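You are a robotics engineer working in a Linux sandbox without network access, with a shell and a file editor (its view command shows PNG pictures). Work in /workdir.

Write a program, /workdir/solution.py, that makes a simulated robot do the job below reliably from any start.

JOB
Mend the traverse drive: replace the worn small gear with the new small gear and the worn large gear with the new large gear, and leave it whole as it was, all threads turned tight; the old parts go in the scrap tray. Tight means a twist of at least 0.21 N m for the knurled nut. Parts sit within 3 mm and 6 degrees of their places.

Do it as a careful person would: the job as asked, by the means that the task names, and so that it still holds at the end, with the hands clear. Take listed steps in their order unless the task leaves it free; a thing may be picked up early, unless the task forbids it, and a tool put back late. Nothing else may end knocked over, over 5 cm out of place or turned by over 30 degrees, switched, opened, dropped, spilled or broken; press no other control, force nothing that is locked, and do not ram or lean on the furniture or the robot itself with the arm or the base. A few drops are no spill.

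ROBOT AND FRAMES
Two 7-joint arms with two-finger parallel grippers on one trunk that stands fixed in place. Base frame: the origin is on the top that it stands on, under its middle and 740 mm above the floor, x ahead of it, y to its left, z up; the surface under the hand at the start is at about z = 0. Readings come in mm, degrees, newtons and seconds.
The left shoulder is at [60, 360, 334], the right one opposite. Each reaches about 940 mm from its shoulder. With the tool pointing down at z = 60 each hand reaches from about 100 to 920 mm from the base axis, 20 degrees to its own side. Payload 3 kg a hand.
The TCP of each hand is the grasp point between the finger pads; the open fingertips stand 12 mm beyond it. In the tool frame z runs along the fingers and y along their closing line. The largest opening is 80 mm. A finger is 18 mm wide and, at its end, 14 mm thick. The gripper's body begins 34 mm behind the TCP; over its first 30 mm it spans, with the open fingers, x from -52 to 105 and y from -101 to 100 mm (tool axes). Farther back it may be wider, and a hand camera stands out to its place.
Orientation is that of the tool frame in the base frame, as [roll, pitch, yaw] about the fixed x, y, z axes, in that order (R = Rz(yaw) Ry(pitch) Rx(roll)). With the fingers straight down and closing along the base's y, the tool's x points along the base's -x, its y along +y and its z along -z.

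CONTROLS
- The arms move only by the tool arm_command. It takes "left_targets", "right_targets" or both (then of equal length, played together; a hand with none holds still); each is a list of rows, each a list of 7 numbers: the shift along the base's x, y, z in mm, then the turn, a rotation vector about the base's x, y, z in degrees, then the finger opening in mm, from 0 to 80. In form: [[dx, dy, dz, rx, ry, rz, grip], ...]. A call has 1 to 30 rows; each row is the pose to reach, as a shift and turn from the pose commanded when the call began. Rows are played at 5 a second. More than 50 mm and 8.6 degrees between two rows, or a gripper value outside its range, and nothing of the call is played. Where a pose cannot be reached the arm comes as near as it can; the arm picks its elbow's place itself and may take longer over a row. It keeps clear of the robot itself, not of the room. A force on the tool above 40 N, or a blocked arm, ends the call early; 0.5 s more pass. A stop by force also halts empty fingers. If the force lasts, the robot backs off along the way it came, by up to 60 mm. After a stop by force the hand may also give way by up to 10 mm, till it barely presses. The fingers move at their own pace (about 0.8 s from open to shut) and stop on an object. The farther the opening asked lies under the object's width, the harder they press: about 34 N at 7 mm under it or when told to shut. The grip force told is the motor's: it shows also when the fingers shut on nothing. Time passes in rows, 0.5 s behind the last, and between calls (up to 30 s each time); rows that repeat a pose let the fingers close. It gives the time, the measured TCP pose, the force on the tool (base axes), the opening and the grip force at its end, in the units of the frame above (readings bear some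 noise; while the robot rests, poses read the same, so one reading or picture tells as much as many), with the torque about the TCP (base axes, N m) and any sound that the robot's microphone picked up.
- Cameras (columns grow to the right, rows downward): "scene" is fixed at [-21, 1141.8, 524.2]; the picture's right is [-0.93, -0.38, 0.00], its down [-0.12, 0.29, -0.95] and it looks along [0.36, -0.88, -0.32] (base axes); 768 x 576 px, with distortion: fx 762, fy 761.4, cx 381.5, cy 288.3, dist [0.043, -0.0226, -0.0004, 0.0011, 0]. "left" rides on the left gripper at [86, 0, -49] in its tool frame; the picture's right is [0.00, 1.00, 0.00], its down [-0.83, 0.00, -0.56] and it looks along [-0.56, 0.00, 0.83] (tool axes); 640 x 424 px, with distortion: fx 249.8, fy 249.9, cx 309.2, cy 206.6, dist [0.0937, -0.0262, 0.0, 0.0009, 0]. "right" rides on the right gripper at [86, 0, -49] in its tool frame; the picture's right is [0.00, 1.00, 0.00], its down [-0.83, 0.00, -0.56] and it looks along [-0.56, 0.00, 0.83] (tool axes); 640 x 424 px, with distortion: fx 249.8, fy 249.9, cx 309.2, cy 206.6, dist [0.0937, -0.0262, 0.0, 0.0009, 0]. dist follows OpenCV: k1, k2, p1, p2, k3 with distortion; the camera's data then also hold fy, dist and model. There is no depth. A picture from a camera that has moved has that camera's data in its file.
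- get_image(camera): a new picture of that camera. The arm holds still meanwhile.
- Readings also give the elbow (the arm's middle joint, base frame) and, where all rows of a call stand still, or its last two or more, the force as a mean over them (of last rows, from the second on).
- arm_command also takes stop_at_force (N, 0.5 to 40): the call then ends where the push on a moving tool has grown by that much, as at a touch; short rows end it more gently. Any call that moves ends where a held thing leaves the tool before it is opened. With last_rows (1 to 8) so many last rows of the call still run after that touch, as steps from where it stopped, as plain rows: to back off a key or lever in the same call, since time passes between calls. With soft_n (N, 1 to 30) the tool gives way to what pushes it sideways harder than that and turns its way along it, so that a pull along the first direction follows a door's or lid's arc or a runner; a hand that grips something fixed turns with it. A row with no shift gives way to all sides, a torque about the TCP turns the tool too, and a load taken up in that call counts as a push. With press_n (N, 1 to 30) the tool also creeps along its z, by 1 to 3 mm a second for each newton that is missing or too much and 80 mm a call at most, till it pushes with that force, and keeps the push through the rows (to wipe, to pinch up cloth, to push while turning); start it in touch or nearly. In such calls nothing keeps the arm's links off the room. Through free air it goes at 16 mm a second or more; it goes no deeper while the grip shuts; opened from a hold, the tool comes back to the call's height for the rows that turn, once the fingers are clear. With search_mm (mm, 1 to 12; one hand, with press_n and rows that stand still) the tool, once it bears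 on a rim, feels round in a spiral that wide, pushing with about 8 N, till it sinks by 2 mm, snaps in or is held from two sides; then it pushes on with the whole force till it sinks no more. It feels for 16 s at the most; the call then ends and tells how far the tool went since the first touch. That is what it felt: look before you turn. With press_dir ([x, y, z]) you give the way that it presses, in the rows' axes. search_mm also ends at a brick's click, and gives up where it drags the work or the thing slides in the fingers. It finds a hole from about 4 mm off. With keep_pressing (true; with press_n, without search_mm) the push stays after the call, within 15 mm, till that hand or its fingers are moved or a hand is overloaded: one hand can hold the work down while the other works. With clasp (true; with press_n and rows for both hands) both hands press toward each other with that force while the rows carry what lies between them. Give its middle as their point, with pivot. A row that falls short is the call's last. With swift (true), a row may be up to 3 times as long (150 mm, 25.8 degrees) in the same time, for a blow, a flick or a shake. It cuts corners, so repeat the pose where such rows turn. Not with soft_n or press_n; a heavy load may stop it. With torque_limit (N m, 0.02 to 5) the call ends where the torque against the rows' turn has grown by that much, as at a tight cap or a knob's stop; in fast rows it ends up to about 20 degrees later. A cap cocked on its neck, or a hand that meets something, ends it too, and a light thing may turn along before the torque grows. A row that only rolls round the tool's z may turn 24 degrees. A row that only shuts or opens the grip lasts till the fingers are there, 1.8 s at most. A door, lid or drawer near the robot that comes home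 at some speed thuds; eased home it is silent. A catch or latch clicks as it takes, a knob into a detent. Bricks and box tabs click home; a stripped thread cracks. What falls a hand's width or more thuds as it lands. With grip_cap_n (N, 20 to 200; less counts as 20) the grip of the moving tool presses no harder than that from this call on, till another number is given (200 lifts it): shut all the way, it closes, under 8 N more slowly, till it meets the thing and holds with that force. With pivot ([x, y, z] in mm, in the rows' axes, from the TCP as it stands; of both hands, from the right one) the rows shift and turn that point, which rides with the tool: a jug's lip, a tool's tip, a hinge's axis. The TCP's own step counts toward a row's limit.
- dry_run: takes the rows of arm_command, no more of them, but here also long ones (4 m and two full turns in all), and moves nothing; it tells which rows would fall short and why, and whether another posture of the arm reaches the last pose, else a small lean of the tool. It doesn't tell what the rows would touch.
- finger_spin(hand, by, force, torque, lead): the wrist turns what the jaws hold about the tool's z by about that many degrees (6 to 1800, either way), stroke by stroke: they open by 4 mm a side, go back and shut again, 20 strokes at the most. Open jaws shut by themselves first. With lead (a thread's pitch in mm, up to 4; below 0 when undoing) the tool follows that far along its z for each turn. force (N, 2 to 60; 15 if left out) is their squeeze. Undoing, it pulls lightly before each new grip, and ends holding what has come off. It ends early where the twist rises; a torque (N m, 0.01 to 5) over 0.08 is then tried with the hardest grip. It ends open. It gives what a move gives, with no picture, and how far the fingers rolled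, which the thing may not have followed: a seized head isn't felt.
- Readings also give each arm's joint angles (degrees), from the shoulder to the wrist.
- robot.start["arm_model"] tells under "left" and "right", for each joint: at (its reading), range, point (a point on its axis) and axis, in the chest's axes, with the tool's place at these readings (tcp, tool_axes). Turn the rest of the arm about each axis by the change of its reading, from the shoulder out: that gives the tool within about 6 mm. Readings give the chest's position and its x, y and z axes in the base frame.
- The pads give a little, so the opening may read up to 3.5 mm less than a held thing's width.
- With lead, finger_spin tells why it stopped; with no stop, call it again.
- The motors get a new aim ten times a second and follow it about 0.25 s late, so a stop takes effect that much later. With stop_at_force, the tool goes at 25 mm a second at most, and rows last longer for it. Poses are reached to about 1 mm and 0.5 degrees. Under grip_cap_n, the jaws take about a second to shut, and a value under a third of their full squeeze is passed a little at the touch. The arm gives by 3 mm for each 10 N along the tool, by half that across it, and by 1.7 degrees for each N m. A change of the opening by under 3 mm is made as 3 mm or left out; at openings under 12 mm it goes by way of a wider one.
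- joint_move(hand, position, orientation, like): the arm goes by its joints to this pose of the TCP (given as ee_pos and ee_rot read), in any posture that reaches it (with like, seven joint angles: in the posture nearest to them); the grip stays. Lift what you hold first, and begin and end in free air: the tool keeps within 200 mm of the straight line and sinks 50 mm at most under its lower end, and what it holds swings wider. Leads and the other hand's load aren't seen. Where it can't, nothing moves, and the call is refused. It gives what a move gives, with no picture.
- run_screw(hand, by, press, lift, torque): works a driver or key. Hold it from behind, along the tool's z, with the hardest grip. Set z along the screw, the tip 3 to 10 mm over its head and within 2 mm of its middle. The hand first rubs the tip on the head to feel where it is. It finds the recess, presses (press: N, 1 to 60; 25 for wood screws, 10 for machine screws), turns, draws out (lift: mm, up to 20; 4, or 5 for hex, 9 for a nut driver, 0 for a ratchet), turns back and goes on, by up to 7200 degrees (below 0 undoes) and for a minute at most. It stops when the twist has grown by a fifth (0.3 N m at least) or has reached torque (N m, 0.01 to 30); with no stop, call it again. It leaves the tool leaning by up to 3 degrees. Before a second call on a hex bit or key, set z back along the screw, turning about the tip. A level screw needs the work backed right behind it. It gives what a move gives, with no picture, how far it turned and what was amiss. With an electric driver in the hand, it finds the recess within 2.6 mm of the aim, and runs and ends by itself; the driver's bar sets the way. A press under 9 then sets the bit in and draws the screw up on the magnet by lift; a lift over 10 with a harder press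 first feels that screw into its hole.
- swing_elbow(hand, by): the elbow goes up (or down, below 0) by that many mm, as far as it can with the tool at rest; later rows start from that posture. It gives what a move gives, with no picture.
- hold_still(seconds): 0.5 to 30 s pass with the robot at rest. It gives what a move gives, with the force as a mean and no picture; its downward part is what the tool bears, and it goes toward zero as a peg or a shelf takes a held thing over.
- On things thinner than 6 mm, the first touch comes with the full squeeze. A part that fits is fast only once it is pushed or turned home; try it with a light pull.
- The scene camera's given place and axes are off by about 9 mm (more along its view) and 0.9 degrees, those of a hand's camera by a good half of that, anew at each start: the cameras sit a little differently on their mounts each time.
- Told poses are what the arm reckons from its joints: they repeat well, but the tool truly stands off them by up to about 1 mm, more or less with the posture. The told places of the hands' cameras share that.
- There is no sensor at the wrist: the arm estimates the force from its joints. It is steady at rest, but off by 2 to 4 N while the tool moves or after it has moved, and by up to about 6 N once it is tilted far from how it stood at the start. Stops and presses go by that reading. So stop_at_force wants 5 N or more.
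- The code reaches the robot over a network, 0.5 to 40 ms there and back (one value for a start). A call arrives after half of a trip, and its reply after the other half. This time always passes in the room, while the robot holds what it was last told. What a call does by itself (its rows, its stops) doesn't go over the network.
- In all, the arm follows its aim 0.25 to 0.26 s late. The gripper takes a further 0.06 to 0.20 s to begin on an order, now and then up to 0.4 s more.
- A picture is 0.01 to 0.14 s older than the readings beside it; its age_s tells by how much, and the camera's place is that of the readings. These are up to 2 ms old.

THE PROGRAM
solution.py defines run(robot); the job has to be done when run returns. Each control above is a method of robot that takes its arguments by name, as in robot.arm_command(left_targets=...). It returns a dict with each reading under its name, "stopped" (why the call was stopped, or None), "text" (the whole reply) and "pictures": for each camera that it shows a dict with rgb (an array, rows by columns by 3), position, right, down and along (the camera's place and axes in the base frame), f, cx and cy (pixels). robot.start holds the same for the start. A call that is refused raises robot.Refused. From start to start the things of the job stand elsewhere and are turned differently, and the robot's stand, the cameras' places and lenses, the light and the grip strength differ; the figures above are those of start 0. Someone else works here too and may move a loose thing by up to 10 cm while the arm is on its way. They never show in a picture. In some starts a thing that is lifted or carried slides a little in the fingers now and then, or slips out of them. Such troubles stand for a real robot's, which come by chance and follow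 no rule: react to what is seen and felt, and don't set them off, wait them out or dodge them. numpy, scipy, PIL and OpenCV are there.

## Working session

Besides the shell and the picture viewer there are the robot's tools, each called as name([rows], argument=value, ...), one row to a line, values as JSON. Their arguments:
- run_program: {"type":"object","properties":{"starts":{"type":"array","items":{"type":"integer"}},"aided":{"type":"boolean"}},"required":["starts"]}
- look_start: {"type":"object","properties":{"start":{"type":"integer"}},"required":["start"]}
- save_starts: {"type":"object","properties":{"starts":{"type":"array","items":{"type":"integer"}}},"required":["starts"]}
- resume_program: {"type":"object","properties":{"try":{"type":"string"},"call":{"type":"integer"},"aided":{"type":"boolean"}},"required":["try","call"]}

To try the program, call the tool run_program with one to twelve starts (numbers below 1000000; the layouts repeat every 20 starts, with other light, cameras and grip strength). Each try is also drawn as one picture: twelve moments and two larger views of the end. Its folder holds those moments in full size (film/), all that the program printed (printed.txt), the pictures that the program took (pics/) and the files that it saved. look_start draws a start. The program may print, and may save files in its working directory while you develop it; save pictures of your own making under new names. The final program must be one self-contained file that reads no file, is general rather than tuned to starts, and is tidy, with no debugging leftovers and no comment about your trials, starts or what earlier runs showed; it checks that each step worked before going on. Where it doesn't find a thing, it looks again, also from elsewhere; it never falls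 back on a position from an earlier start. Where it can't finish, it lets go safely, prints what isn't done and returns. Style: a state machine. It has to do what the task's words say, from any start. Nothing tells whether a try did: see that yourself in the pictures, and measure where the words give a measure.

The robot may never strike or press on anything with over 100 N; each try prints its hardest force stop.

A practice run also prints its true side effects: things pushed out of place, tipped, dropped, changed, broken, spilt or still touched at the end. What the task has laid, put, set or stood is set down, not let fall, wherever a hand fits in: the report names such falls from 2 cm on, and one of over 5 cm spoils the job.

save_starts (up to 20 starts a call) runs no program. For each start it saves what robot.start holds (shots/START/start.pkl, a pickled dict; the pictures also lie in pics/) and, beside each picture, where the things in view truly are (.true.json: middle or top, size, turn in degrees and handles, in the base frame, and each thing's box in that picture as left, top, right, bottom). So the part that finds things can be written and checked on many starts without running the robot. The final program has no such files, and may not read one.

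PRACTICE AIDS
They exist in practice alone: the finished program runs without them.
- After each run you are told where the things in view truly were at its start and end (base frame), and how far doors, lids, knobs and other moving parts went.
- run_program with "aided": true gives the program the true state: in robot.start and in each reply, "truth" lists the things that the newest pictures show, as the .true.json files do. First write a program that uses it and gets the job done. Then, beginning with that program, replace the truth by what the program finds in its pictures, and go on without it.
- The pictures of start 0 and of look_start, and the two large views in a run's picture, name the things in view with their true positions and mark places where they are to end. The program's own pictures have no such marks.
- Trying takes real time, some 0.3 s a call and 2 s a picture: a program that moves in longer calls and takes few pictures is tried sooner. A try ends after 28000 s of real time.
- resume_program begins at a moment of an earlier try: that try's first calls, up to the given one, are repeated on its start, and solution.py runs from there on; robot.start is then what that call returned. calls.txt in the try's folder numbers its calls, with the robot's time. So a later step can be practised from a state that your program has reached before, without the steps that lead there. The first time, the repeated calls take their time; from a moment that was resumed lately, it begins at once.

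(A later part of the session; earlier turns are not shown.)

```bash
cd /workdir/runs && grep -v "dry short" 018_start63/log.txt | awk '/STATE FIND new small/{f=1} f' | cut -c1-230 | head -90
```

```text
[730 c222] STATE FIND new small gear
[732 c223]    arm_co l 1  (309.2,-352.5,72.5 h59.9 t1.3) F [0.6, -0.3, 1.0] w 60.1 q [40, 69, 49, 68, -51, 63, -28]
[733 c224]    swing_ l 0 {'by': 200} (309.8,-352.2,72.1 h59.9 t1.3) F [0.7, -1.3, 0.2] w 60.1 q [48, 61, 33, 69, -33, 57, -34] left hand out of reach, approached as far as the arm can: row 1
[738 c226]    arm_co l 19  (166.6,161.4,105.2 h119.9 t50.0) F [0.9, -1.5, 1.1] w 60.1 q [0, 13, 59, 153, -10, 71, 10]
[738 c227]   view 39
[738 c227]   sight v39 [('(124.9,216.3,0.2 h-0.1 t0.4)', 0.98), ('(253.8,253.7,3.8 h-0.6 t8.7)', 0.59)]
[738 c227]   sight v39 [('(254.8,258.9,0.4 h-0.0 t0.2)', 0.93), ('(122.9,209.4,4.1 h-1.1 t16.4)', 0.61)]
[738 c227]   part (124.9,216.3,0.2 h-0.1 t0.4)
[738 c227] STATE PICK_UP new small gear
[742 c229]    arm_co l 13  (410.6,400.0,335.2 h180.2 t0.2) F [0.8, 0.0, 0.7] w 60.1 q [-29, -37, 20, 151, 13, 65, -18]
[745 c230]    arm_co l 12  (229.4,700.8,334.8 h199.9 t0.3) F [2.2, -1.1, -0.4] w 60.1 q [-54, -30, -8, 147, -4, 62, -39]
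[746 c231]    swing_ l 0 {'by': 200} (229.8,700.5,334.9 h199.8 t0.2) F [2.2, -1.0, -0.3] w 60.1 q [-54, -30, -8, 147, -4, 62, -39] left hand out of reach, approached as far as the arm can: row 1
[748 c232]    arm_co r 11  (409.7,-399.4,334.9 h180.1 t0.1) F [-0.3, -1.9, 0.8] w 35.6 q [-39, -41, 29, 151, 20, 67, -24]
[754 c234]    arm_co r 24  (124.7,215.1,71.6 h-60.1 t14.9) F [-0.5, -1.8, 1.0] w 35.6 q [-56, -36, 142, 122, 66, 30, -86]
[754 c235]   view 40
[754 c235]   fit v40 3 (124.9,216.3,0.2 h-0.1 t0.0) -> (124.7,216.6,-0.1 h-0.1 t0.0) d [-0.2, 0.29, -0.29] r [0.0, 0.0, 0.0] s 0.92
[754 c236]    arm_co r 2  (125.1,216.6,71.7 h-60.2 t14.9) F [-0.3, -1.9, 1.4] w 35.6 q [-56, -36, 142, 122, 66, 30, -86]
[755 c237]    arm_co r 2  (124.2,217.2,71.7 h-60.2 t14.9) F [-0.3, -2.2, 1.2] w 35.6 q [-56, -36, 142, 122, 66, 30, -86]
[756 c238]    arm_co r 2  (124.7,216.0,71.6 h-59.6 t15.3) F [0.3, -0.9, 1.2] w 35.6 q [-57, -35, 142, 122, 67, 30, -87]
[761 c239]    arm_co r 19 {'stop_at_force': 8} (125.0,216.9,25.6 h-60.1 t14.9) F [-0.1, -1.3, -0.5] w 35.6 q [-65, -40, 151, 119, 69, 25, -90]
[762 c240]    arm_co r 1  (125.1,216.8,25.6 h-60.1 t14.9) F [-0.2, -1.3, -0.3] w 18.6 q [-65, -40, 151, 119, 70, 25, -90]
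[763 c241]    arm_co r 2  (125.1,216.8,25.6 h-60.1 t14.9) F [-0.1, -1.2, -0.3] w 18.6 q [-65, -40, 151, 119, 70, 25, -90]
[765 c242]    arm_co r 7  (124.9,217.0,55.4 h-60.1 t14.9) F [-1.1, -1.6, 0.2] w 18.6 q [-60, -37, 145, 121, 68, 28, -87]
[765 c243]   view 41
[765 c243]   best v41 (6.6,0.0,24.7 h-59.2 t14.9) d [0.18, -0.0, -0.99] r [0.0, -1.4, 0.0] s 0.68
[765 c243] PRINT Held up: the new small gear is held aslant and has to be taken anew.
[765 c243] STATE PUT_ASIDE new small gear
[765 c244]   view 42
[765 c244]   best v42 (6.6,0.0,24.7 h-59.2 t14.9) d [0.25, 0.24, -0.93] r [0.0, -1.5, 0.0] s 0.60
[773 c261]    arm_co r 30  (440.8,198.3,59.7 h120.3 t13.2) F [0.0, -0.9, 1.4] w 18.6 q [-79, -65, 125, 87, 44, 60, 96]
[774 c262]    arm_co r 1  (439.8,199.6,60.0 h119.8 t13.7) F [0.6, -1.2, -0.4] w 18.6 q [-79, -66, 124, 86, 44, 61, 97]
[774 c263]   view 43
[774 c263]   best v43 (6.6,0.0,24.7 h-59.2 t14.9) d [0.31, -0.07, -1.12] r [0.0, -1.5, 0.0] s 0.62
[775 c264]    arm_co r 2  (440.7,198.5,59.5 h119.9 t13.2) F [-0.1, -1.7, 1.4] w 18.6 q [-79, -65, 124, 87, 44, 60, 96]
[776 c265]    arm_co r 2  (441.2,199.0,60.7 h120.3 t13.2) F [0.4, -1.9, 0.6] w 18.6 q [-79, -65, 124, 87, 44, 60, 96]
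[777 c266]    arm_co r 2  (439.8,199.6,59.6 h119.8 t13.7) F [-0.4, -0.4, 0.9] w 18.6 q [-79, -66, 124, 86, 44, 61, 97]
[780 c267]    arm_co r 16 {'stop_at_force': 6} (441.4,199.3,25.7 h119.9 t13.3) F [0.2, -1.9, 1.2] w 18.6 q [-81, -68, 127, 85, 45, 58, 97] stopped in row 16 (right hand): the force on the tool changed by as much as was asked; the 
[782 c268]    arm_co r 3 {'stop_at_force': 6} (441.0,199.1,25.7 h119.9 t13.3) F [0.4, -1.8, 0.9] w 18.6 q [-81, -68, 127, 85, 45, 58, 97] stopped in row 3 (right hand): the force on the tool changed by as much as was asked; the co
[782 c269]    arm_co r 1  (441.0,199.1,25.7 h120.4 t13.3) F [-0.6, -2.1, 0.6] w 34.7 q [-81, -68, 127, 85, 45, 58, 96]
[783 c270]    arm_co r 1  (441.0,199.1,25.7 h120.4 t13.3) F [-0.5, -2.1, 0.6] w 34.7 q [-81, -68, 127, 85, 45, 58, 96]
[786 c271]    arm_co r 9  (441.0,198.6,70.6 h120.4 t13.3) F [-0.3, -1.1, 0.6] w 34.7 q [-79, -64, 124, 87, 43, 61, 96]
[786 c272]   view 44
[786 c272]   part (440.3,200.1,0.0 h0.0 t0.0)
[786 c272] STATE FIND new small gear
[787 c273]    arm_co r 1  (440.9,198.7,70.6 h120.4 t13.3) F [-0.2, -1.1, 0.7] w 59.8 q [-79, -64, 124, 87, 43, 61, 96]
[788 c274]    swing_ r 0 {'by': 200} (441.2,198.5,71.0 h120.3 t13.5) F [-0.8, -1.5, 0.9] w 59.8 q [-98, -49, 151, 89, 12, 52, 112] right hand out of reach, approached as far as the arm can: row 1
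[795 c276]    arm_co r 30  (219.3,19.5,170.0 h236.0 t10.5) F [-0.1, -1.7, -0.1] w 59.8 q [5, -4, 61, 146, 7, 46, 4]
[800 c277]    arm_co r 26  (407.7,218.4,107.9 h-30.0 t29.8) F [0.6, -1.3, -0.6] w 59.8 q [32, 50, 43, 91, -67, 72, -48]
[800 c278]   view 45
[800 c278]   sight v45 [('(441.0,199.2,0.5 h-0.0 t0.2)', 0.97), ('(347.2,33.4,11.6 h-1.5 t25.1)', 0.32), ('(349.8,131.4,11.0 h-2.9 t33.7)', 0.27)]
[800 c278]   sight v45 [('(435.7,204.7,0.6 h1.0 t19.1)', 0.65), ('(355.1,131.9,10.2 h1.9 t26.2)', 0.27), ('(356.5,117.1,20.9 h-1.9 t27.5)', 0.21)]
[800 c278]   part (441.0,199.2,0.5 h-0.0 t0.2)
[800 c278] STATE PICK_UP new small gear
[809 c280]    arm_co r 30  (220.4,19.8,100.4 h179.8 t0.2) F [-0.6, -1.9, 2.1] w 59.8 q [17, 9, 45, 153, -17, 21, 79]
[812 c281]    arm_co r 17  (410.0,-400.7,334.8 h180.1 t0.3) F [-0.5, -1.2, 0.5] w 59.8 q [-8, -35, 1, 152, 1, 63, -7]
[815 c282]    arm_co r 11  (229.0,-699.7,334.7 h159.9 t0.2) F [0.8, -0.9, 1.3] w 59.8 q [-32, -34, -28, 147, -17, 64, -29]
[816 c283]    swing_ r 0 {'by': 200} (229.4,-699.7,334.7 h160.0 t0.3) F [-0.1, -1.8, 1.0] w 59.8 q [-42, -32, -19, 147, -11, 62, -33] right hand out of reach, approached as far as the arm can: row 1
[819 c284]    arm_co l 12  (409.9,399.4,334.9 h180.0 t0.3) F [0.1, -0.1, 0.6] w 60.1 q [-28, -37, 20, 151, 13, 65, -18]
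[820 c285]    arm_co l 1  (409.8,399.5,334.8 h180.0 t0.3) F [0.1, -0.1, 0.5] w 35.0 q [-28, -37, 20, 151, 13, 65, -18]
[823 c287]    arm_co l 12  (440.5,199.4,71.4 h120.1 t14.9) F [0.2, -2.1, 1.1] w 35.0 q [-1, 14, 30, 154, 55, 0, -87]
[823 c288]   view 46
[823 c288]   fit v46 3 (441.0,199.2,0.5 h-0.0 t0.0) -> (444.2,201.6,0.3 h-0.0 t0.0) d [3.22, 2.37, -0.18] r [0.0, 0.0, 0.0] s 0.04
[823 c288] PRINT Held up: the new small gear is no longer where it was.
[823 c288] STATE RECOVER new small gear
[825 c289]    hold_s l 0 {'seconds': 1.0} (440.5,199.5,71.5 h120.1 t14.9) F [0.2, -2.0, 1.0] w 35.0 q [-1, 14, 30, 154, 54, 0, -87]
[826 c290]    arm_co l 6  (440.9,199.4,99.8 h120.1 t14.9) F [0.0, -0.4, -0.4] w 35.0 q [2, 7, 25, 156, 48, 6, -79]
[826 c290] STATE FIND new small gear
[827 c291]    arm_co l 1  (441.0,199.5,99.8 h120.1 t14.9) F [-0.1, -0.4, -0.5] w 60.1 q [2, 7, 25, 156, 48, 6, -79]
[834 c293]    arm_co l 30  (474.8,257.0,89.9 h240.1 t49.9) F [0.8, -0.1, -0.1] w 60.1 q [-22, 23, 21, 132, 38, 60, 29]
[835 c294]    arm_co l 1  (474.1,257.7,91.1 h240.0 t50.0) F [1.9, -0.6, -0.8] w 60.1 q [-22, 23, 21, 133, 38, 60, 28]
[835 c295]   view 47
[835 c295]   sight v47 [('(418.8,167.4,0.3 h-0.0 t0.2)', 0.96), ('(267.7,256.5,8.6 h0.0 t4.0)', 0.62), ('(353.9,105.7,14.9 h1.5 t19.7)', 0.31)]
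[835 c295]   sight v47 [('(257.1,259.1,0.8 h0.0 t0.4)', 0.93), ('(408.3,164.1,-2.9 h-1.3 t22.7)', 0.63), ('(353.2,115.8,14.0 h-0.9 t20.2)', 0.26)]
[835 c295]   part (418.8,167.4,0.3 h-0.0 t0.2)
[835 c295] STATE PICK_UP new small gear
[835 c295] PRINT Held up: no hand reaches the new small gear.
[835 c295] STATE RECOVER new small gear
[838 c296]    hold_s l 0 {'seconds': 1.0} (474.0,257.8,91.0 h240.0 t50.0) F [2.0, -0.6, -0.8] w 60.1 q [-22, 23, 21, 133, 38, 60, 28]
[839 c297]    arm_co l 3  (474.4,257.8,99.7 h240.0 t50.0) F [1.4, -1.3, 0.4] w 60.1 q [-22, 22, 21, 133, 38, 61, 29]
[839 c297] STATE FIND new small gear
[842 c299]    arm_co l 12  (410.3,399.8,335.7 h179.8 t0.1) F [1.2, -0.8, 0.2] w 60.1 q [-19, -36, 12, 151, 7, 64, -13]
[845 c300]    arm_co l 12  (229.0,700.4,334.5 h200.1 t0.1) F [0.6, -1.1, 1.1] w 60.1 q [-43, -31, -18, 147, -10, 62, -34]
[845 c301]    swing_ l 0 {'by': 200} (229.2,700.1,334.5 h200.1 t0.1) F [0.6, -1.0, 1.1] w 60.1 q [-43, -31, -18, 147, -10, 62, -34] left hand out of reach, approached as far as the arm can: row 1
[848 c302]    arm_co r 11  (410.5,-399.5,335.2 h180.0 t0.1) F [-1.1, -1.3, 0.3] w 59.8 q [-18, -36, 11, 151, 7, 64, -12]
[855 c304]    arm_co r 30  (403.3,-273.7,284.4 h-0.2 t30.0) F [0.0, -3.4, -0.1] w 59.8 q [28, -45, -20, 173, -46, 27, -131]
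[858 c305]    arm_co r 15  (381.7,167.0,108.9 h-0.1 t30.0) F [-0.4, -2.9, 0.4] w 59.8 q [42, 30, 20, 116, -67, 38, -65]
[858 c306]   view 48
[858 c306]   sight v48 [('(418.6,167.0,-0.0 h-0.0 t0.5)', 0.98), ('(347.8,23.0,10.5 h0.4 t12.8)', 0.31), ('(346.3,131.5,7.5 h-1.3 t18.2)', 0.27)]
[858 c306]   sight v48 [('(414.1,161.0,-1.1 h-1.2 t18.5)', 0.63), ('(346.8,17.7,4.8 h0.5 t12.0)', 0.31), ('(345.4,125.1,6.6 h-3.2 t35.6)', 0.28)]
[858 c306]   part (418.6,167.0,-0.0 h-0.0 t0.5)
```

View /workdir/runs/018_start63/film.png

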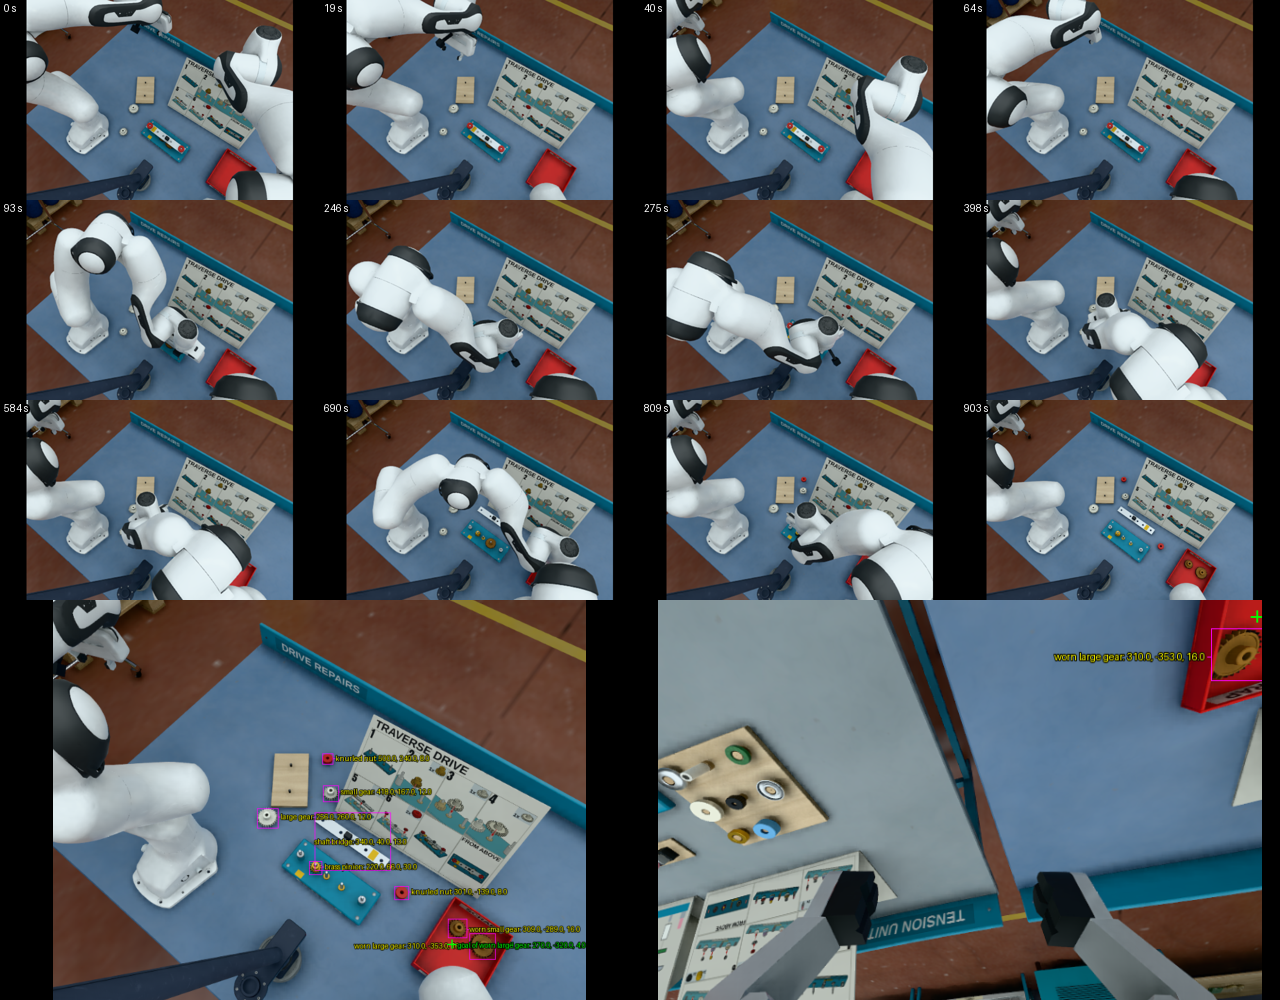

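```bash
cd /workdir/runs && grep -v "dry short" 018_start68/log.txt | awk '/STATE PULL_OFF bridge/{f=1} f' | cut -c1-210 | head -64
```

```text
[696 c152] STATE PULL_OFF bridge
[703 c154]    arm_co r 29  (410.1,-399.8,335.3 h180.0 t0.4) F [-1.1, -1.2, -0.6] w 45.2 q [-62, -53, 47, 149, 37, 77, -39]
[706 c155]    arm_co r 12  (230.0,-699.7,334.6 h160.1 t0.2) F [0.3, -0.6, 0.8] w 45.2 q [-92, -33, 26, 147, 15, 63, -57]
[707 c156]    swing_ r 0 {'by': 200} (230.3,-699.6,334.5 h160.2 t0.3) F [0.3, 0.3, 0.4] w 45.2 q [-84, -31, 19, 147, 11, 62, -53] right hand out of reach, approached as far as the arm can: row 1
[710 c157]    arm_co l 11  (410.4,400.0,335.5 h180.0 t0.2) F [1.2, 0.0, 0.6] w 44.9 q [-52, -47, 40, 150, 30, 71, -32]
[711 c158]    arm_co l 1  (410.3,400.1,335.4 h180.0 t0.2) F [1.2, 0.0, 0.6] w 36.0 q [-52, -47, 40, 150, 30, 71, -32]
[716 c160]    arm_co l 26  (219.6,-91.7,111.0 h0.0 t0.2) F [2.0, 0.8, 0.7] w 36.0 q [-53, -21, 128, 139, 32, 31, -132]
[716 c161]   view 28
[716 c161]   fit v28 19 (219.7,-80.2,0.0 h-0.1 t0.0) -> (219.8,-80.3,0.0 h0.0 t0.0) d [0.06, -0.05, 0.0] r [0.0, 0.0, 0.1] s 0.88
[721 c162]    arm_co l 19 {'stop_at_force': 8} (219.9,-91.5,65.9 h0.1 t0.4) F [3.6, -0.6, 0.2] w 36.0 q [-61, -27, 137, 138, 42, 26, -139]
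[722 c163]    arm_co l 1  (219.8,-91.4,65.9 h0.1 t0.4) F [3.7, -0.8, 0.3] w 19.7 q [-61, -27, 137, 138, 42, 26, -139]
[723 c164]    arm_co l 2  (219.8,-91.4,65.9 h0.1 t0.5) F [3.7, -0.8, 0.2] w 19.7 q [-61, -27, 137, 138, 42, 26, -139]
[725 c165]    arm_co l 7  (219.3,-91.6,99.3 h0.1 t0.4) F [2.2, 0.7, -2.4] w 19.7 q [-55, -22, 130, 139, 35, 29, -134]
[725 c165] STATE PUT_ASIDE bridge
[725 c166]   view 29
[725 c166]   best v29 (-0.2,-11.6,21.8 h0.1 t0.5) d [-0.18, 0.34, -0.36] r [0.0, 0.1, 0.0] s 0.90
[727 c168]    arm_co l 30  (219.9,-92.2,213.0 h0.1 t0.3) F [2.4, -1.6, -1.3] w 11.9 q [-34, 5, 105, 139, -8, 41, -103] stopped in row 4 (left hand): the held thing left the tool; the commanded pose is now the m
[727 c168] PRINT Held up: the bridge slipped out of the fingers.
[727 c168] STATE RECOVER bridge
[728 c169]    hold_s l 0 {'seconds': 1.0} (219.8,-92.1,212.9 h0.1 t0.2) F [2.2, -1.7, -1.3] w 11.9 q [-34, 5, 105, 139, -8, 41, -103]
[730 c170]    arm_co l 1  (219.8,-92.1,212.9 h0.1 t0.2) F [2.1, -1.7, -1.2] w 35.7 q [-34, 5, 105, 139, -8, 41, -103]
[730 c171]    arm_co l 1  (219.8,-92.1,212.9 h0.1 t0.2) F [2.0, -1.8, -1.3] w 35.7 q [-34, 5, 105, 139, -8, 41, -103]
[730 c171] STATE CHECK_SEAT bridge
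[730 c172]   view 30
[730 c172]   fit v30 12 (219.7,-80.2,0.0 h-0.1 t0.0) -> (220.3,-80.0,0.0 h-0.0 t0.0) d [0.57, 0.21, 0.0] r [0.0, 0.0, 0.0] s 0.26
[730 c172]   best v30 (219.7,-80.2,44.0 h-0.1 t0.0) d [-0.29, -0.51, 18.65] r [0.0, 0.0, 0.0] s 0.63
[730 c172] PRINT Held up: the bridge is not home.
[730 c172] STATE PICK_UP bridge
[736 c174]    arm_co l 25  (219.9,-91.7,130.0 h179.9 t0.1) F [1.5, -0.7, 2.8] w 35.7 q [-33, -34, 107, 137, 51, 43, 34]
[736 c175]   view 31
[736 c175]   fit v31 7 (219.7,-80.2,62.6 h-0.1 t0.0) -> (220.1,-82.3,64.9 h-0.6 t0.0) d [0.38, -2.1, 2.25] r [0.0, 0.0, -0.6] s 1.00
[737 c176]    arm_co l 2  (219.6,-93.7,129.9 h179.5 t0.1) F [1.5, -0.6, 1.5] w 35.7 q [-33, -34, 107, 137, 51, 43, 34]
[738 c177]    arm_co l 2  (219.7,-93.6,129.9 h179.5 t0.1) F [1.6, -0.6, 1.6] w 35.7 q [-33, -34, 107, 137, 51, 43, 34]
[739 c178]    arm_co l 2  (220.4,-94.5,129.8 h179.0 t0.5) F [1.6, -1.0, 0.7] w 35.7 q [-34, -35, 108, 136, 51, 44, 34]
[743 c179]    arm_co l 18 {'stop_at_force': 8} (220.5,-93.7,86.9 h179.4 t0.2) F [2.6, 0.1, 2.9] w 35.7 q [-41, -38, 117, 136, 58, 40, 29]
[744 c180]    arm_co l 1  (220.4,-93.7,86.9 h179.4 t0.3) F [2.5, 0.1, 2.7] w 19.7 q [-41, -38, 117, 136, 58, 40, 29]
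[745 c181]    arm_co l 2  (220.4,-93.7,86.9 h179.4 t0.3) F [2.4, -0.3, 2.8] w 19.7 q [-41, -38, 117, 136, 58, 40, 29]
[747 c182]    arm_co l 7  (220.7,-93.6,117.6 h179.4 t0.3) F [2.1, 0.2, -1.6] w 19.7 q [-36, -35, 110, 137, 54, 42, 32]
[747 c183]   view 32
[747 c183]   best v32 (0.4,11.6,22.0 h180.0 t0.3) d [-0.12, 0.13, 0.29] r [-0.0, 0.3, 0.0] s 0.93
[747 c183] STATE PUT_ASIDE bridge
[747 c184]   view 33
[747 c184]   best v33 (0.4,11.6,22.0 h180.0 t0.3) d [0.04, 0.26, 0.51] r [0.0, 0.3, 0.0] s 0.91
[753 c186]    arm_co l 22  (439.9,268.5,57.1 h180.2 t0.3) F [1.8, 0.1, 0.9] w 19.7 q [-36, 18, 40, 153, -45, 16, 46]
[753 c187]   view 34
[753 c187]   best v34 (0.4,11.6,22.0 h180.0 t0.3) d [-0.3, 0.12, -0.08] r [-0.0, 0.4, 0.0] s 0.97
[754 c188]    arm_co l 2  (439.9,268.6,56.8 h179.7 t0.3) F [2.1, 0.3, 0.8] w 19.7 q [-36, 18, 40, 153, -45, 16, 46]
[755 c189]    arm_co l 2  (439.9,268.6,57.4 h180.2 t0.5) F [2.2, 0.5, 0.7] w 19.7 q [-37, 18, 41, 153, -44, 16, 45]
[756 c190]    arm_co l 2  (440.7,267.8,57.2 h179.7 t0.4) F [1.9, 0.8, 1.6] w 19.7 q [-36, 18, 40, 153, -45, 16, 46]
[760 c191]    arm_co l 16 {'stop_at_force': 6} (439.4,268.4,22.5 h180.2 t0.4) F [1.7, 0.6, 1.3] w 19.7 q [-27, 24, 28, 150, -57, 13, 55] stopped in row 16 (left hand): the force on the tool changed by as much a
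[761 c192]    arm_co l 2 {'stop_at_force': 6} (439.3,268.4,22.5 h180.2 t0.4) F [1.8, 1.0, 1.2] w 19.7 q [-27, 24, 28, 150, -57, 13, 56] stopped in row 2 (left hand): the force on the tool changed by as much as 
[762 c193]    arm_co l 1  (439.3,268.4,22.5 h180.2 t0.4) F [2.2, 0.8, 0.8] w 35.7 q [-27, 24, 28, 150, -57, 13, 56]
[762 c194]    arm_co l 1  (439.3,268.4,22.5 h180.2 t0.4) F [2.2, 0.7, 0.9] w 35.7 q [-27, 24, 28, 150, -57, 13, 56]
[765 c195]    arm_co l 9  (439.1,268.4,67.4 h180.2 t0.4) F [2.8, -0.2, 0.2] w 35.7 q [-38, 16, 43, 154, -40, 17, 42]
[765 c196]   view 35
[765 c196]   part (439.3,280.0,0.0 h-0.1 t0.0)
[765 c196] STATE PULL_OFF worn small gear
[768 c198]    arm_co l 11  (409.7,399.8,335.3 h179.8 t0.2) F [2.9, -1.6, -0.2] w 35.7 q [-43, -42, 33, 150, 23, 68, -27]
[771 c199]    arm_co l 11  (230.4,700.0,334.8 h200.2 t0.2) F [2.1, -0.4, 0.3] w 35.7 q [-69, -30, 6, 147, 3, 62, -45]
[771 c200]    swing_ l 0 {'by': 200} (230.4,699.9,334.8 h200.1 t0.3) F [2.2, -0.4, 0.3] w 35.7 q [-69, -30, 6, 147, 3, 62, -45] left hand out of reach, approached as far as the arm can: row 1
[774 c201]    arm_co r 11  (409.9,-400.2,335.1 h179.9 t0.1) F [0.6, -0.8, 0.5] w 45.2 q [-55, -48, 42, 150, 31, 72, -34]
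[775 c202]    arm_co r 1  (409.8,-400.1,335.0 h179.9 t0.1) F [0.6, -1.0, 0.6] w 35.4 q [-55, -48, 42, 150, 32, 72, -34]
[779 c204]    arm_co r 16  (220.0,-67.9,87.1 h255.0 t0.1) F [-0.1, -1.3, 1.6] w 35.4 q [-18, -39, 97, 160, 74, 40, -63]
[779 c205]   view 36
```

```bash
cd /workdir/runs && grep -v "dry short" 018_start69/log.txt | awk '/STATE FIND new small/{f=1} f' | cut -c1-260 | head -24
```

```text
[674 c212] STATE FIND new small gear
[679 c214]    arm_co r 20  (410.6,-399.5,335.4 h180.1 t0.2) F [2.2, 0.1, -1.5] w 35.3 q [-67, -58, 50, 148, 41, 80, -43]
[682 c215]    arm_co r 12  (229.6,-700.6,335.2 h160.1 t0.1) F [1.3, -0.2, -1.0] w 35.3 q [-100, -36, 34, 146, 21, 65, -61]
[683 c216]    swing_ r 0 {'by': 200} (229.7,-700.8,335.0 h160.1 t0.1) F [2.2, -1.1, -1.9] w 35.3 q [-81, -31, 16, 147, 9, 62, -51] right hand out of reach, approached as far as the arm can: row 1
[686 c217]    arm_co l 11  (410.2,399.2,334.8 h180.0 t0.2) F [-0.8, -2.8, 1.1] w 45.1 q [-23, -36, 16, 151, 10, 64, -15]
[687 c218]    arm_co l 1  (410.1,399.3,334.8 h180.0 t0.2) F [-0.8, -2.9, 1.2] w 60.0 q [-23, -36, 15, 151, 10, 64, -15]
[690 c220]    arm_co l 11  (258.9,387.4,95.1 h180.1 t49.7) F [0.4, 0.3, 1.4] w 60.0 q [-28, 6, 23, 157, -6, 66, 0]
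[690 c221]   view 38
[690 c221]   sight v38 [('(189.9,388.4,0.2 h0.0 t0.8)', 1.0)]
[690 c221]   sight v38 [('(193.1,394.8,4.5 h-1.2 t17.4)', 0.62)]
[690 c221]   part (189.9,388.4,0.2 h0.0 t0.8)
[690 c221] STATE PICK_UP new small gear
[691 c222]    arm_co l 1  (258.8,387.4,95.2 h180.1 t49.7) F [0.3, 0.3, 1.3] w 35.0 q [-28, 6, 23, 157, -6, 66, 0]
[696 c224]    arm_co l 14  (191.2,387.5,71.5 h239.9 t41.8) F [2.5, -3.1, -2.2] w 35.0 q [-105, -46, 96, 172, 66, 82, -23]
[696 c225]   view 39
[696 c225]   fit v39 3 (189.9,388.4,0.2 h0.0 t0.0) -> (189.3,388.0,0.4 h0.0 t0.0) d [-0.54, -0.44, 0.12] r [0.0, 0.0, 0.0] s 0.97
[697 c226]    arm_co l 2  (189.3,388.2,71.6 h240.0 t41.8) F [3.0, -2.6, -1.9] w 35.0 q [-105, -46, 96, 172, 66, 82, -24]
[698 c227]    arm_co l 2  (189.3,388.2,71.4 h239.9 t42.0) F [3.4, -3.5, -1.3] w 35.0 q [-105, -46, 96, 172, 66, 82, -24]
[700 c228]    arm_co l 18 {'stop_at_force': 8} (189.3,387.5,62.3 h239.9 t42.0) F [1.6, -2.2, -0.8] w 35.0 q [-111, -29, 98, 173, 59, 67, -19] left hand out of reach, approached as far as the arm can: row 6 (row 6: the arm would meet the robot's body; short by 
[700 c228] PRINT Held up: the left arm fell short.
[700 c228] STATE RECOVER new small gear
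[702 c229]    hold_s l 0 {'seconds': 1.0} (189.3,387.5,62.3 h239.9 t42.0) F [1.6, -2.2, -0.8] w 35.0 q [-111, -29, 98, 173, 59, 67, -19]
[704 c230]    arm_co l 8  (189.6,387.3,99.9 h239.9 t42.0) F [2.5, -4.0, -0.6] w 35.0 q [-97, -50, 86, 173, 61, 89, -22]
[704 c230] STATE FIND new small gear
```

```bash
cd /workdir/runs && grep -v "dry short" 018_start68/log.txt | awk '/STATE PULL_OFF worn small/{f=1} f' | cut -c1-250 | grep -B7 -A3 "fell short"; echo; grep -v "dry short" 018_start68/log.txt | awk '/STATE FIND new small/{f=1} f' | cut -c1-220 | head -50
```

```text
[856 c322]   view 44
[856 c322]   sight v44 [('(141.0,178.3,2.2 h-0.1 t1.2)', 0.98), ('(265.3,221.9,10.9 h-0.0 t7.7)', 0.6)]
[856 c322]   sight v44 [('(265.0,225.2,11.4 h-0.0 t0.3)', 0.89), ('(145.8,171.6,0.8 h0.7 t18.4)', 0.58)]
[856 c322]   part (141.0,178.3,2.2 h-0.1 t1.2)
[856 c322] STATE PICK_UP new small gear
[858 c323]    arm_co r 1  (142.0,177.3,120.5 h59.6 t10.0) F [0.4, 0.4, -0.8] w 35.0 q [34, 24, 44, 131, -46, 27, -123]
[860 c325]    arm_co r 24  (141.7,177.9,115.0 h16.7 t6.6) F [-1.5, 0.9, 1.0] w 35.0 q [42, 24, 38, 128, -38, 34, -86] right hand out of reach, approached as far as the arm can: row 7 (row 7: the arm would meet the robot's body; short by 1.0 mm and 7.
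[860 c325] PRINT Held up: the right arm fell short.
[860 c325] STATE RECOVER new small gear
[862 c326]    hold_s r 0 {'seconds': 1.0} (141.7,177.9,115.0 h16.8 t6.6) F [-1.4, 0.9, 0.9] w 35.0 q [42, 24, 38, 128, -38, 34, -86]
[862 c326] STATE FIND new small gear

[842 c315] STATE FIND new small gear
[843 c316]    arm_co r 1  (302.5,-452.1,82.3 h180.0 t16.2) F [0.5, 0.2, 0.3] w 60.2 q [-90, -51, 95, 165, 65, 58, -61]
[850 c320]    arm_co r 30  (219.7,-80.9,100.8 h-63.3 t13.1) F [-0.8, -0.7, 0.9] w 60.2 q [-12, -49, 95, 160, 61, 48, -92]
[856 c321]    arm_co r 27  (141.8,177.5,120.4 h59.6 t9.9) F [0.4, 0.4, -0.9] w 60.2 q [34, 24, 44, 131, -46, 27, -123]
[856 c322]   view 44
[856 c322]   sight v44 [('(141.0,178.3,2.2 h-0.1 t1.2)', 0.98), ('(265.3,221.9,10.9 h-0.0 t7.7)', 0.6)]
[856 c322]   sight v44 [('(265.0,225.2,11.4 h-0.0 t0.3)', 0.89), ('(145.8,171.6,0.8 h0.7 t18.4)', 0.58)]
[856 c322]   part (141.0,178.3,2.2 h-0.1 t1.2)
[856 c322] STATE PICK_UP new small gear
[858 c323]    arm_co r 1  (142.0,177.3,120.5 h59.6 t10.0) F [0.4, 0.4, -0.8] w 35.0 q [34, 24, 44, 131, -46, 27, -123]
[860 c325]    arm_co r 24  (141.7,177.9,115.0 h16.7 t6.6) F [-1.5, 0.9, 1.0] w 35.0 q [42, 24, 38, 128, -38, 34, -86] right hand out of reach, approached as far as the arm can: row 7 (row 7: the arm would meet the robot'
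[860 c325] PRINT Held up: the right arm fell short.
[860 c325] STATE RECOVER new small gear
[862 c326]    hold_s r 0 {'seconds': 1.0} (141.7,177.9,115.0 h16.8 t6.6) F [-1.4, 0.9, 0.9] w 35.0 q [42, 24, 38, 128, -38, 34, -86]
[862 c326] STATE FIND new small gear
[863 c327]    arm_co r 1  (141.7,177.9,115.0 h16.8 t6.6) F [-1.5, 0.8, 1.0] w 60.2 q [42, 24, 38, 128, -38, 34, -86]
[865 c329]    arm_co r 7  (139.7,174.9,118.1 h60.1 t9.9) F [-0.1, -0.2, -0.1] w 60.2 q [34, 25, 44, 132, -47, 27, -123]
[865 c330]   view 45
[865 c330]   sight v45 [('(140.9,177.7,1.5 h-0.0 t1.3)', 0.95), ('(257.5,211.9,9.7 h-0.5 t20.3)', 0.23), ('(268.7,241.2,7.7 h0.1 t12.0)', 0.1)]
[865 c330]   sight v45 [('(146.8,173.1,2.4 h2.7 t18.0)', 0.61), ('(280.6,233.9,-0.7 h0.0 t1.7)', 0.36)]
[865 c330]   part (140.9,177.7,1.5 h-0.0 t1.3)
[865 c330] STATE PICK_UP new small gear
[867 c331]    arm_co r 1  (139.6,174.9,118.0 h60.0 t9.9) F [-0.1, -0.3, -0.1] w 35.0 q [34, 25, 44, 132, -47, 27, -123]
[873 c334]    arm_co r 28  (139.7,176.2,70.6 h255.0 t0.9) F [-0.1, 1.0, 1.4] w 35.0 q [60, 26, 19, 128, -20, 26, 21]
[873 c335]   view 46
[873 c335]   fit v46 3 (140.9,177.7,1.5 h-0.0 t0.0) -> (140.5,176.7,0.6 h-0.0 t0.0) d [-0.39, -0.98, -0.92] r [0.0, 0.0, 0.0] s 0.97
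[874 c336]    arm_co r 2  (140.9,176.4,70.7 h255.0 t0.3) F [-0.6, 1.3, 1.3] w 35.0 q [59, 27, 20, 127, -19, 27, 20]
[875 c337]    arm_co r 2  (140.9,176.4,70.7 h255.0 t0.2) F [-0.7, 0.9, 1.1] w 35.0 q [61, 26, 18, 127, -17, 28, 18]
[876 c338]    arm_co r 2  (140.2,177.4,70.5 h255.0 t0.2) F [-0.7, 0.3, 1.2] w 35.0 q [61, 27, 18, 127, -18, 28, 19]
[880 c339]    arm_co r 19 {'stop_at_force': 8} (140.8,176.4,23.8 h255.0 t0.3) F [-1.1, -0.4, 0.5] w 35.0 q [64, 33, 14, 125, -22, 22, 22]
[881 c340]    arm_co r 1  (140.9,176.4,23.8 h255.0 t0.3) F [-1.2, -0.2, 0.6] w 18.4 q [64, 33, 14, 125, -22, 22, 22]
[882 c341]    arm_co r 2  (140.9,176.4,23.8 h255.0 t0.3) F [-1.2, -0.3, 0.6] w 18.4 q [64, 33, 14, 125, -22, 22, 22]
[884 c342]    arm_co r 6  (140.7,176.2,53.6 h255.0 t0.3) F [0.6, 1.0, 0.9] w 18.4 q [62, 29, 17, 127, -20, 25, 20]
[884 c343]   view 47
[884 c343]   best v47 (-0.1,0.1,23.8 h255.0 t0.3) d [-0.07, 0.29, 0.17] r [0.0, 1.3, -0.0] s 0.80
[884 c343] STATE SEAT new small gear
[886 c345]    arm_co r 14  (189.6,26.3,99.8 h-77.2 t1.3) F [1.4, 0.1, -0.4] w 12.2 q [40, 6, 29, 155, -8, 17, -25] stopped in row 8 (right hand): the held thing left the tool; the commanded pose is now the measured one
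[886 c345] PRINT Held up: the new small gear slipped out of the fingers.
[886 c345] STATE RECOVER new small gear
[888 c346]    hold_s r 0 {'seconds': 1.0} (189.6,26.3,99.8 h-77.4 t1.2) F [1.6, 0.1, 0.0] w 12.2 q [40, 6, 29, 155, -8, 18, -25]
[889 c347]    arm_co r 1  (189.7,26.3,99.8 h-77.4 t1.2) F [1.6, 0.1, -0.1] w 35.4 q [40, 6, 29, 155, -8, 18, -25]
[890 c348]    arm_co r 1  (189.6,26.4,99.8 h-77.4 t1.2) F [1.7, 0.1, 0.1] w 35.4 q [40, 6, 29, 155, -8, 18, -25]
[890 c349]    arm_co r 2  (189.6,26.3,99.8 h-77.4 t1.2) F [1.7, 0.1, 0.0] w 35.4 q [40, 6, 29, 155, -8, 18, -25]
[890 c349] STATE FIND new small gear
[892 c350]    arm_co r 1  (189.6,26.3,99.8 h-77.4 t1.2) F [1.7, 0.0, -0.2] w 60.2 q [40, 6, 29, 155, -8, 18, -25]
[893 c352]    arm_co r 4  (189.5,29.5,115.5 h-89.9 t9.9) F [-0.8, -1.5, 0.3] w 60.2 q [43, 6, 28, 147, -10, 36, -9]
[893 c353]   view 48
[893 c353]   sight v48 [('(264.6,222.9,14.1 h-0.0 t2.2)', 0.69), ('(198.1,80.1,9.3 h-0.2 t11.1)', 0.47), ('(75.6,274.3,7.5 h0.3 t18.0)', 0.35)]
[893 c353]   sight v48 [('(265.1,226.2,12.5 h-0.0 t2.8)', 0.99), ('(204.0,88.0,4.7 h1.0 t29.0)', 0.39), ('(98.3,243.7,26.8 h-0.0 t7.5)', 0.24)]
[896 c355]    arm_co r 6  (189.5,-31.4,252.9 h-89.8 t9.8) F [-0.9, 1.1, 0.8] w 60.2 q [45, -25, 24, 153, 7, 59, -27]
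```

```bash
cd /workdir/runs && grep -E "stop_at_force.*out of reach" 018_start69/log.txt | cut -c1-400; grep -B6 -A2 "fell short" 018_start57/log.txt | cut -c1-400;  grep -B14 -A2 "missed" 018_start71/log.txt | cut -c1-220
```

```text
[700 c228]    arm_co l 18 {'stop_at_force': 8} (189.3,387.5,62.3 h239.9 t42.0) F [1.6, -2.2, -0.8] w 35.0 q [-111, -29, 98, 173, 59, 67, -19] left hand out of reach, approached as far as the arm can: row 6 (row 6: the arm would meet the robot's body; short by 5.0 mm and 0.0 degrees)
[715 c246]    arm_co l 19 {'stop_at_force': 8} (189.4,388.2,71.5 h239.8 t51.9) F [4.3, -3.8, -1.6] w 35.0 q [-120, -46, 105, 166, 60, 88, -27] left hand out of reach, approached as far as the arm can: row 2 (row 2: the arm would meet the robot's body; short by 4.0 mm and 0.0 degrees)
[654 c221]   view 37
[654 c221]   part (346.7,-388.1,4.0 h0.1 t0.0)
[654 c221] STATE FIND new small gear
[655 c222]    arm_co r 1  (347.3,-387.9,73.7 h-89.8 t1.2) F [2.2, 2.2, -0.5] w 60.1 q [-83, -6, 90, 171, 46, 10, -128]
[655 c223]   dry short right hand would fall short: row 5 (row 5: the arm would meet the robot's body; short by 85.0 mm and 2.0 degrees; another posture of the arm reaches the last po
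[660 c225]    arm_co r 19  (204.0,3.2,130.2 h-90.0 t9.9) F [0.4, 0.2, -0.7] w 60.1 q [-18, -43, 94, 147, 52, 55, -57] right hand out of reach, approached as far as the arm can: row 18 (row 18: the arm would meet the robot's body; short by 35.0 mm and 0.0 degrees)
[660 c225] PRINT Held up: the right arm fell short.
[660 c225] STATE RECOVER new small gear
[661 c226]    hold_s r 0 {'seconds': 1.0} (204.1,2.8,130.1 h-90.0 t9.9) F [0.5, 0.2, -0.7] w 60.1 q [-18, -43, 94, 147, 52, 55, -57]
[784 c313]   sight v54 [('(139.8,100.2,0.4 h0.0 t0.6)', 1.0), ('(240.5,19.9,2.1 h1.1 t5.9)', 0.17)]
[784 c313]   part (139.8,100.2,0.4 h0.0 t0.6)
[784 c313] STATE PICK_UP bridge
[785 c314]    arm_co r 1  (142.2,89.6,113.5 h209.9 t9.8) F [-2.0, -1.0, -1.2] w 35.7 q [-38, -23, 118, 138, 42, 44, 16]
[792 c316]    arm_co r 30  (218.3,48.2,99.7 h-0.1 t0.5) F [-2.2, -0.4, -0.1] w 35.7 q [-70, -12, 142, 148, 20, 23, -125]
[794 c317]    arm_co r 6  (140.8,88.4,67.6 h-0.1 t0.7) F [-1.6, 0.1, -0.8] w 35.7 q [-62, -20, 147, 143, 32, 22, -123]
[794 c318]   view 55
[794 c318]   fit v55 7 (139.8,100.2,0.4 h0.0 t0.0) -> (140.1,100.4,0.5 h-0.0 t0.0) d [0.29, 0.21, 0.09] r [0.0, 0.0, -0.0] s 1.00
[794 c319]    arm_co r 2  (140.5,88.9,67.9 h0.4 t0.4) F [-1.1, -0.3, 0.7] w 35.7 q [-62, -20, 147, 143, 31, 21, -123]
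[795 c320]    arm_co r 2  (139.3,89.1,67.8 h-0.1 t0.2) F [-2.4, 0.3, -0.8] w 35.7 q [-61, -20, 146, 143, 31, 22, -122]
[796 c321]    arm_co r 2  (140.3,88.6,67.9 h-0.1 t0.4) F [-2.3, -0.2, -0.3] w 35.7 q [-61, -20, 146, 143, 30, 22, -122]
[801 c322]    arm_co r 19 {'stop_at_force': 8} (140.0,88.8,21.6 h-0.1 t0.2) F [-2.6, 0.1, 0.7] w 35.7 q [-58, -31, 146, 139, 51, 21, -137]
[802 c323]    arm_co r 1  (140.0,88.7,21.6 h-0.1 t0.4) F [-2.6, -0.3, 1.3] w 12.7 q [-58, -31, 147, 139, 52, 20, -137]
[802 c324]    arm_co r 2  (140.0,88.7,21.6 h-0.1 t0.4) F [-2.6, -0.4, 1.3] w 12.7 q [-58, -31, 147, 139, 52, 20, -137]
[802 c324] PRINT Held up: the fingers missed the bridge.
[802 c324] STATE RECOVER bridge
[804 c325]    hold_s r 0 {'seconds': 1.0} (140.0,88.7,21.6 h-0.1 t0.4) F [-2.5, -0.3, 1.4] w 12.7 q [-58, -31, 147, 139, 52, 20, -137]
```

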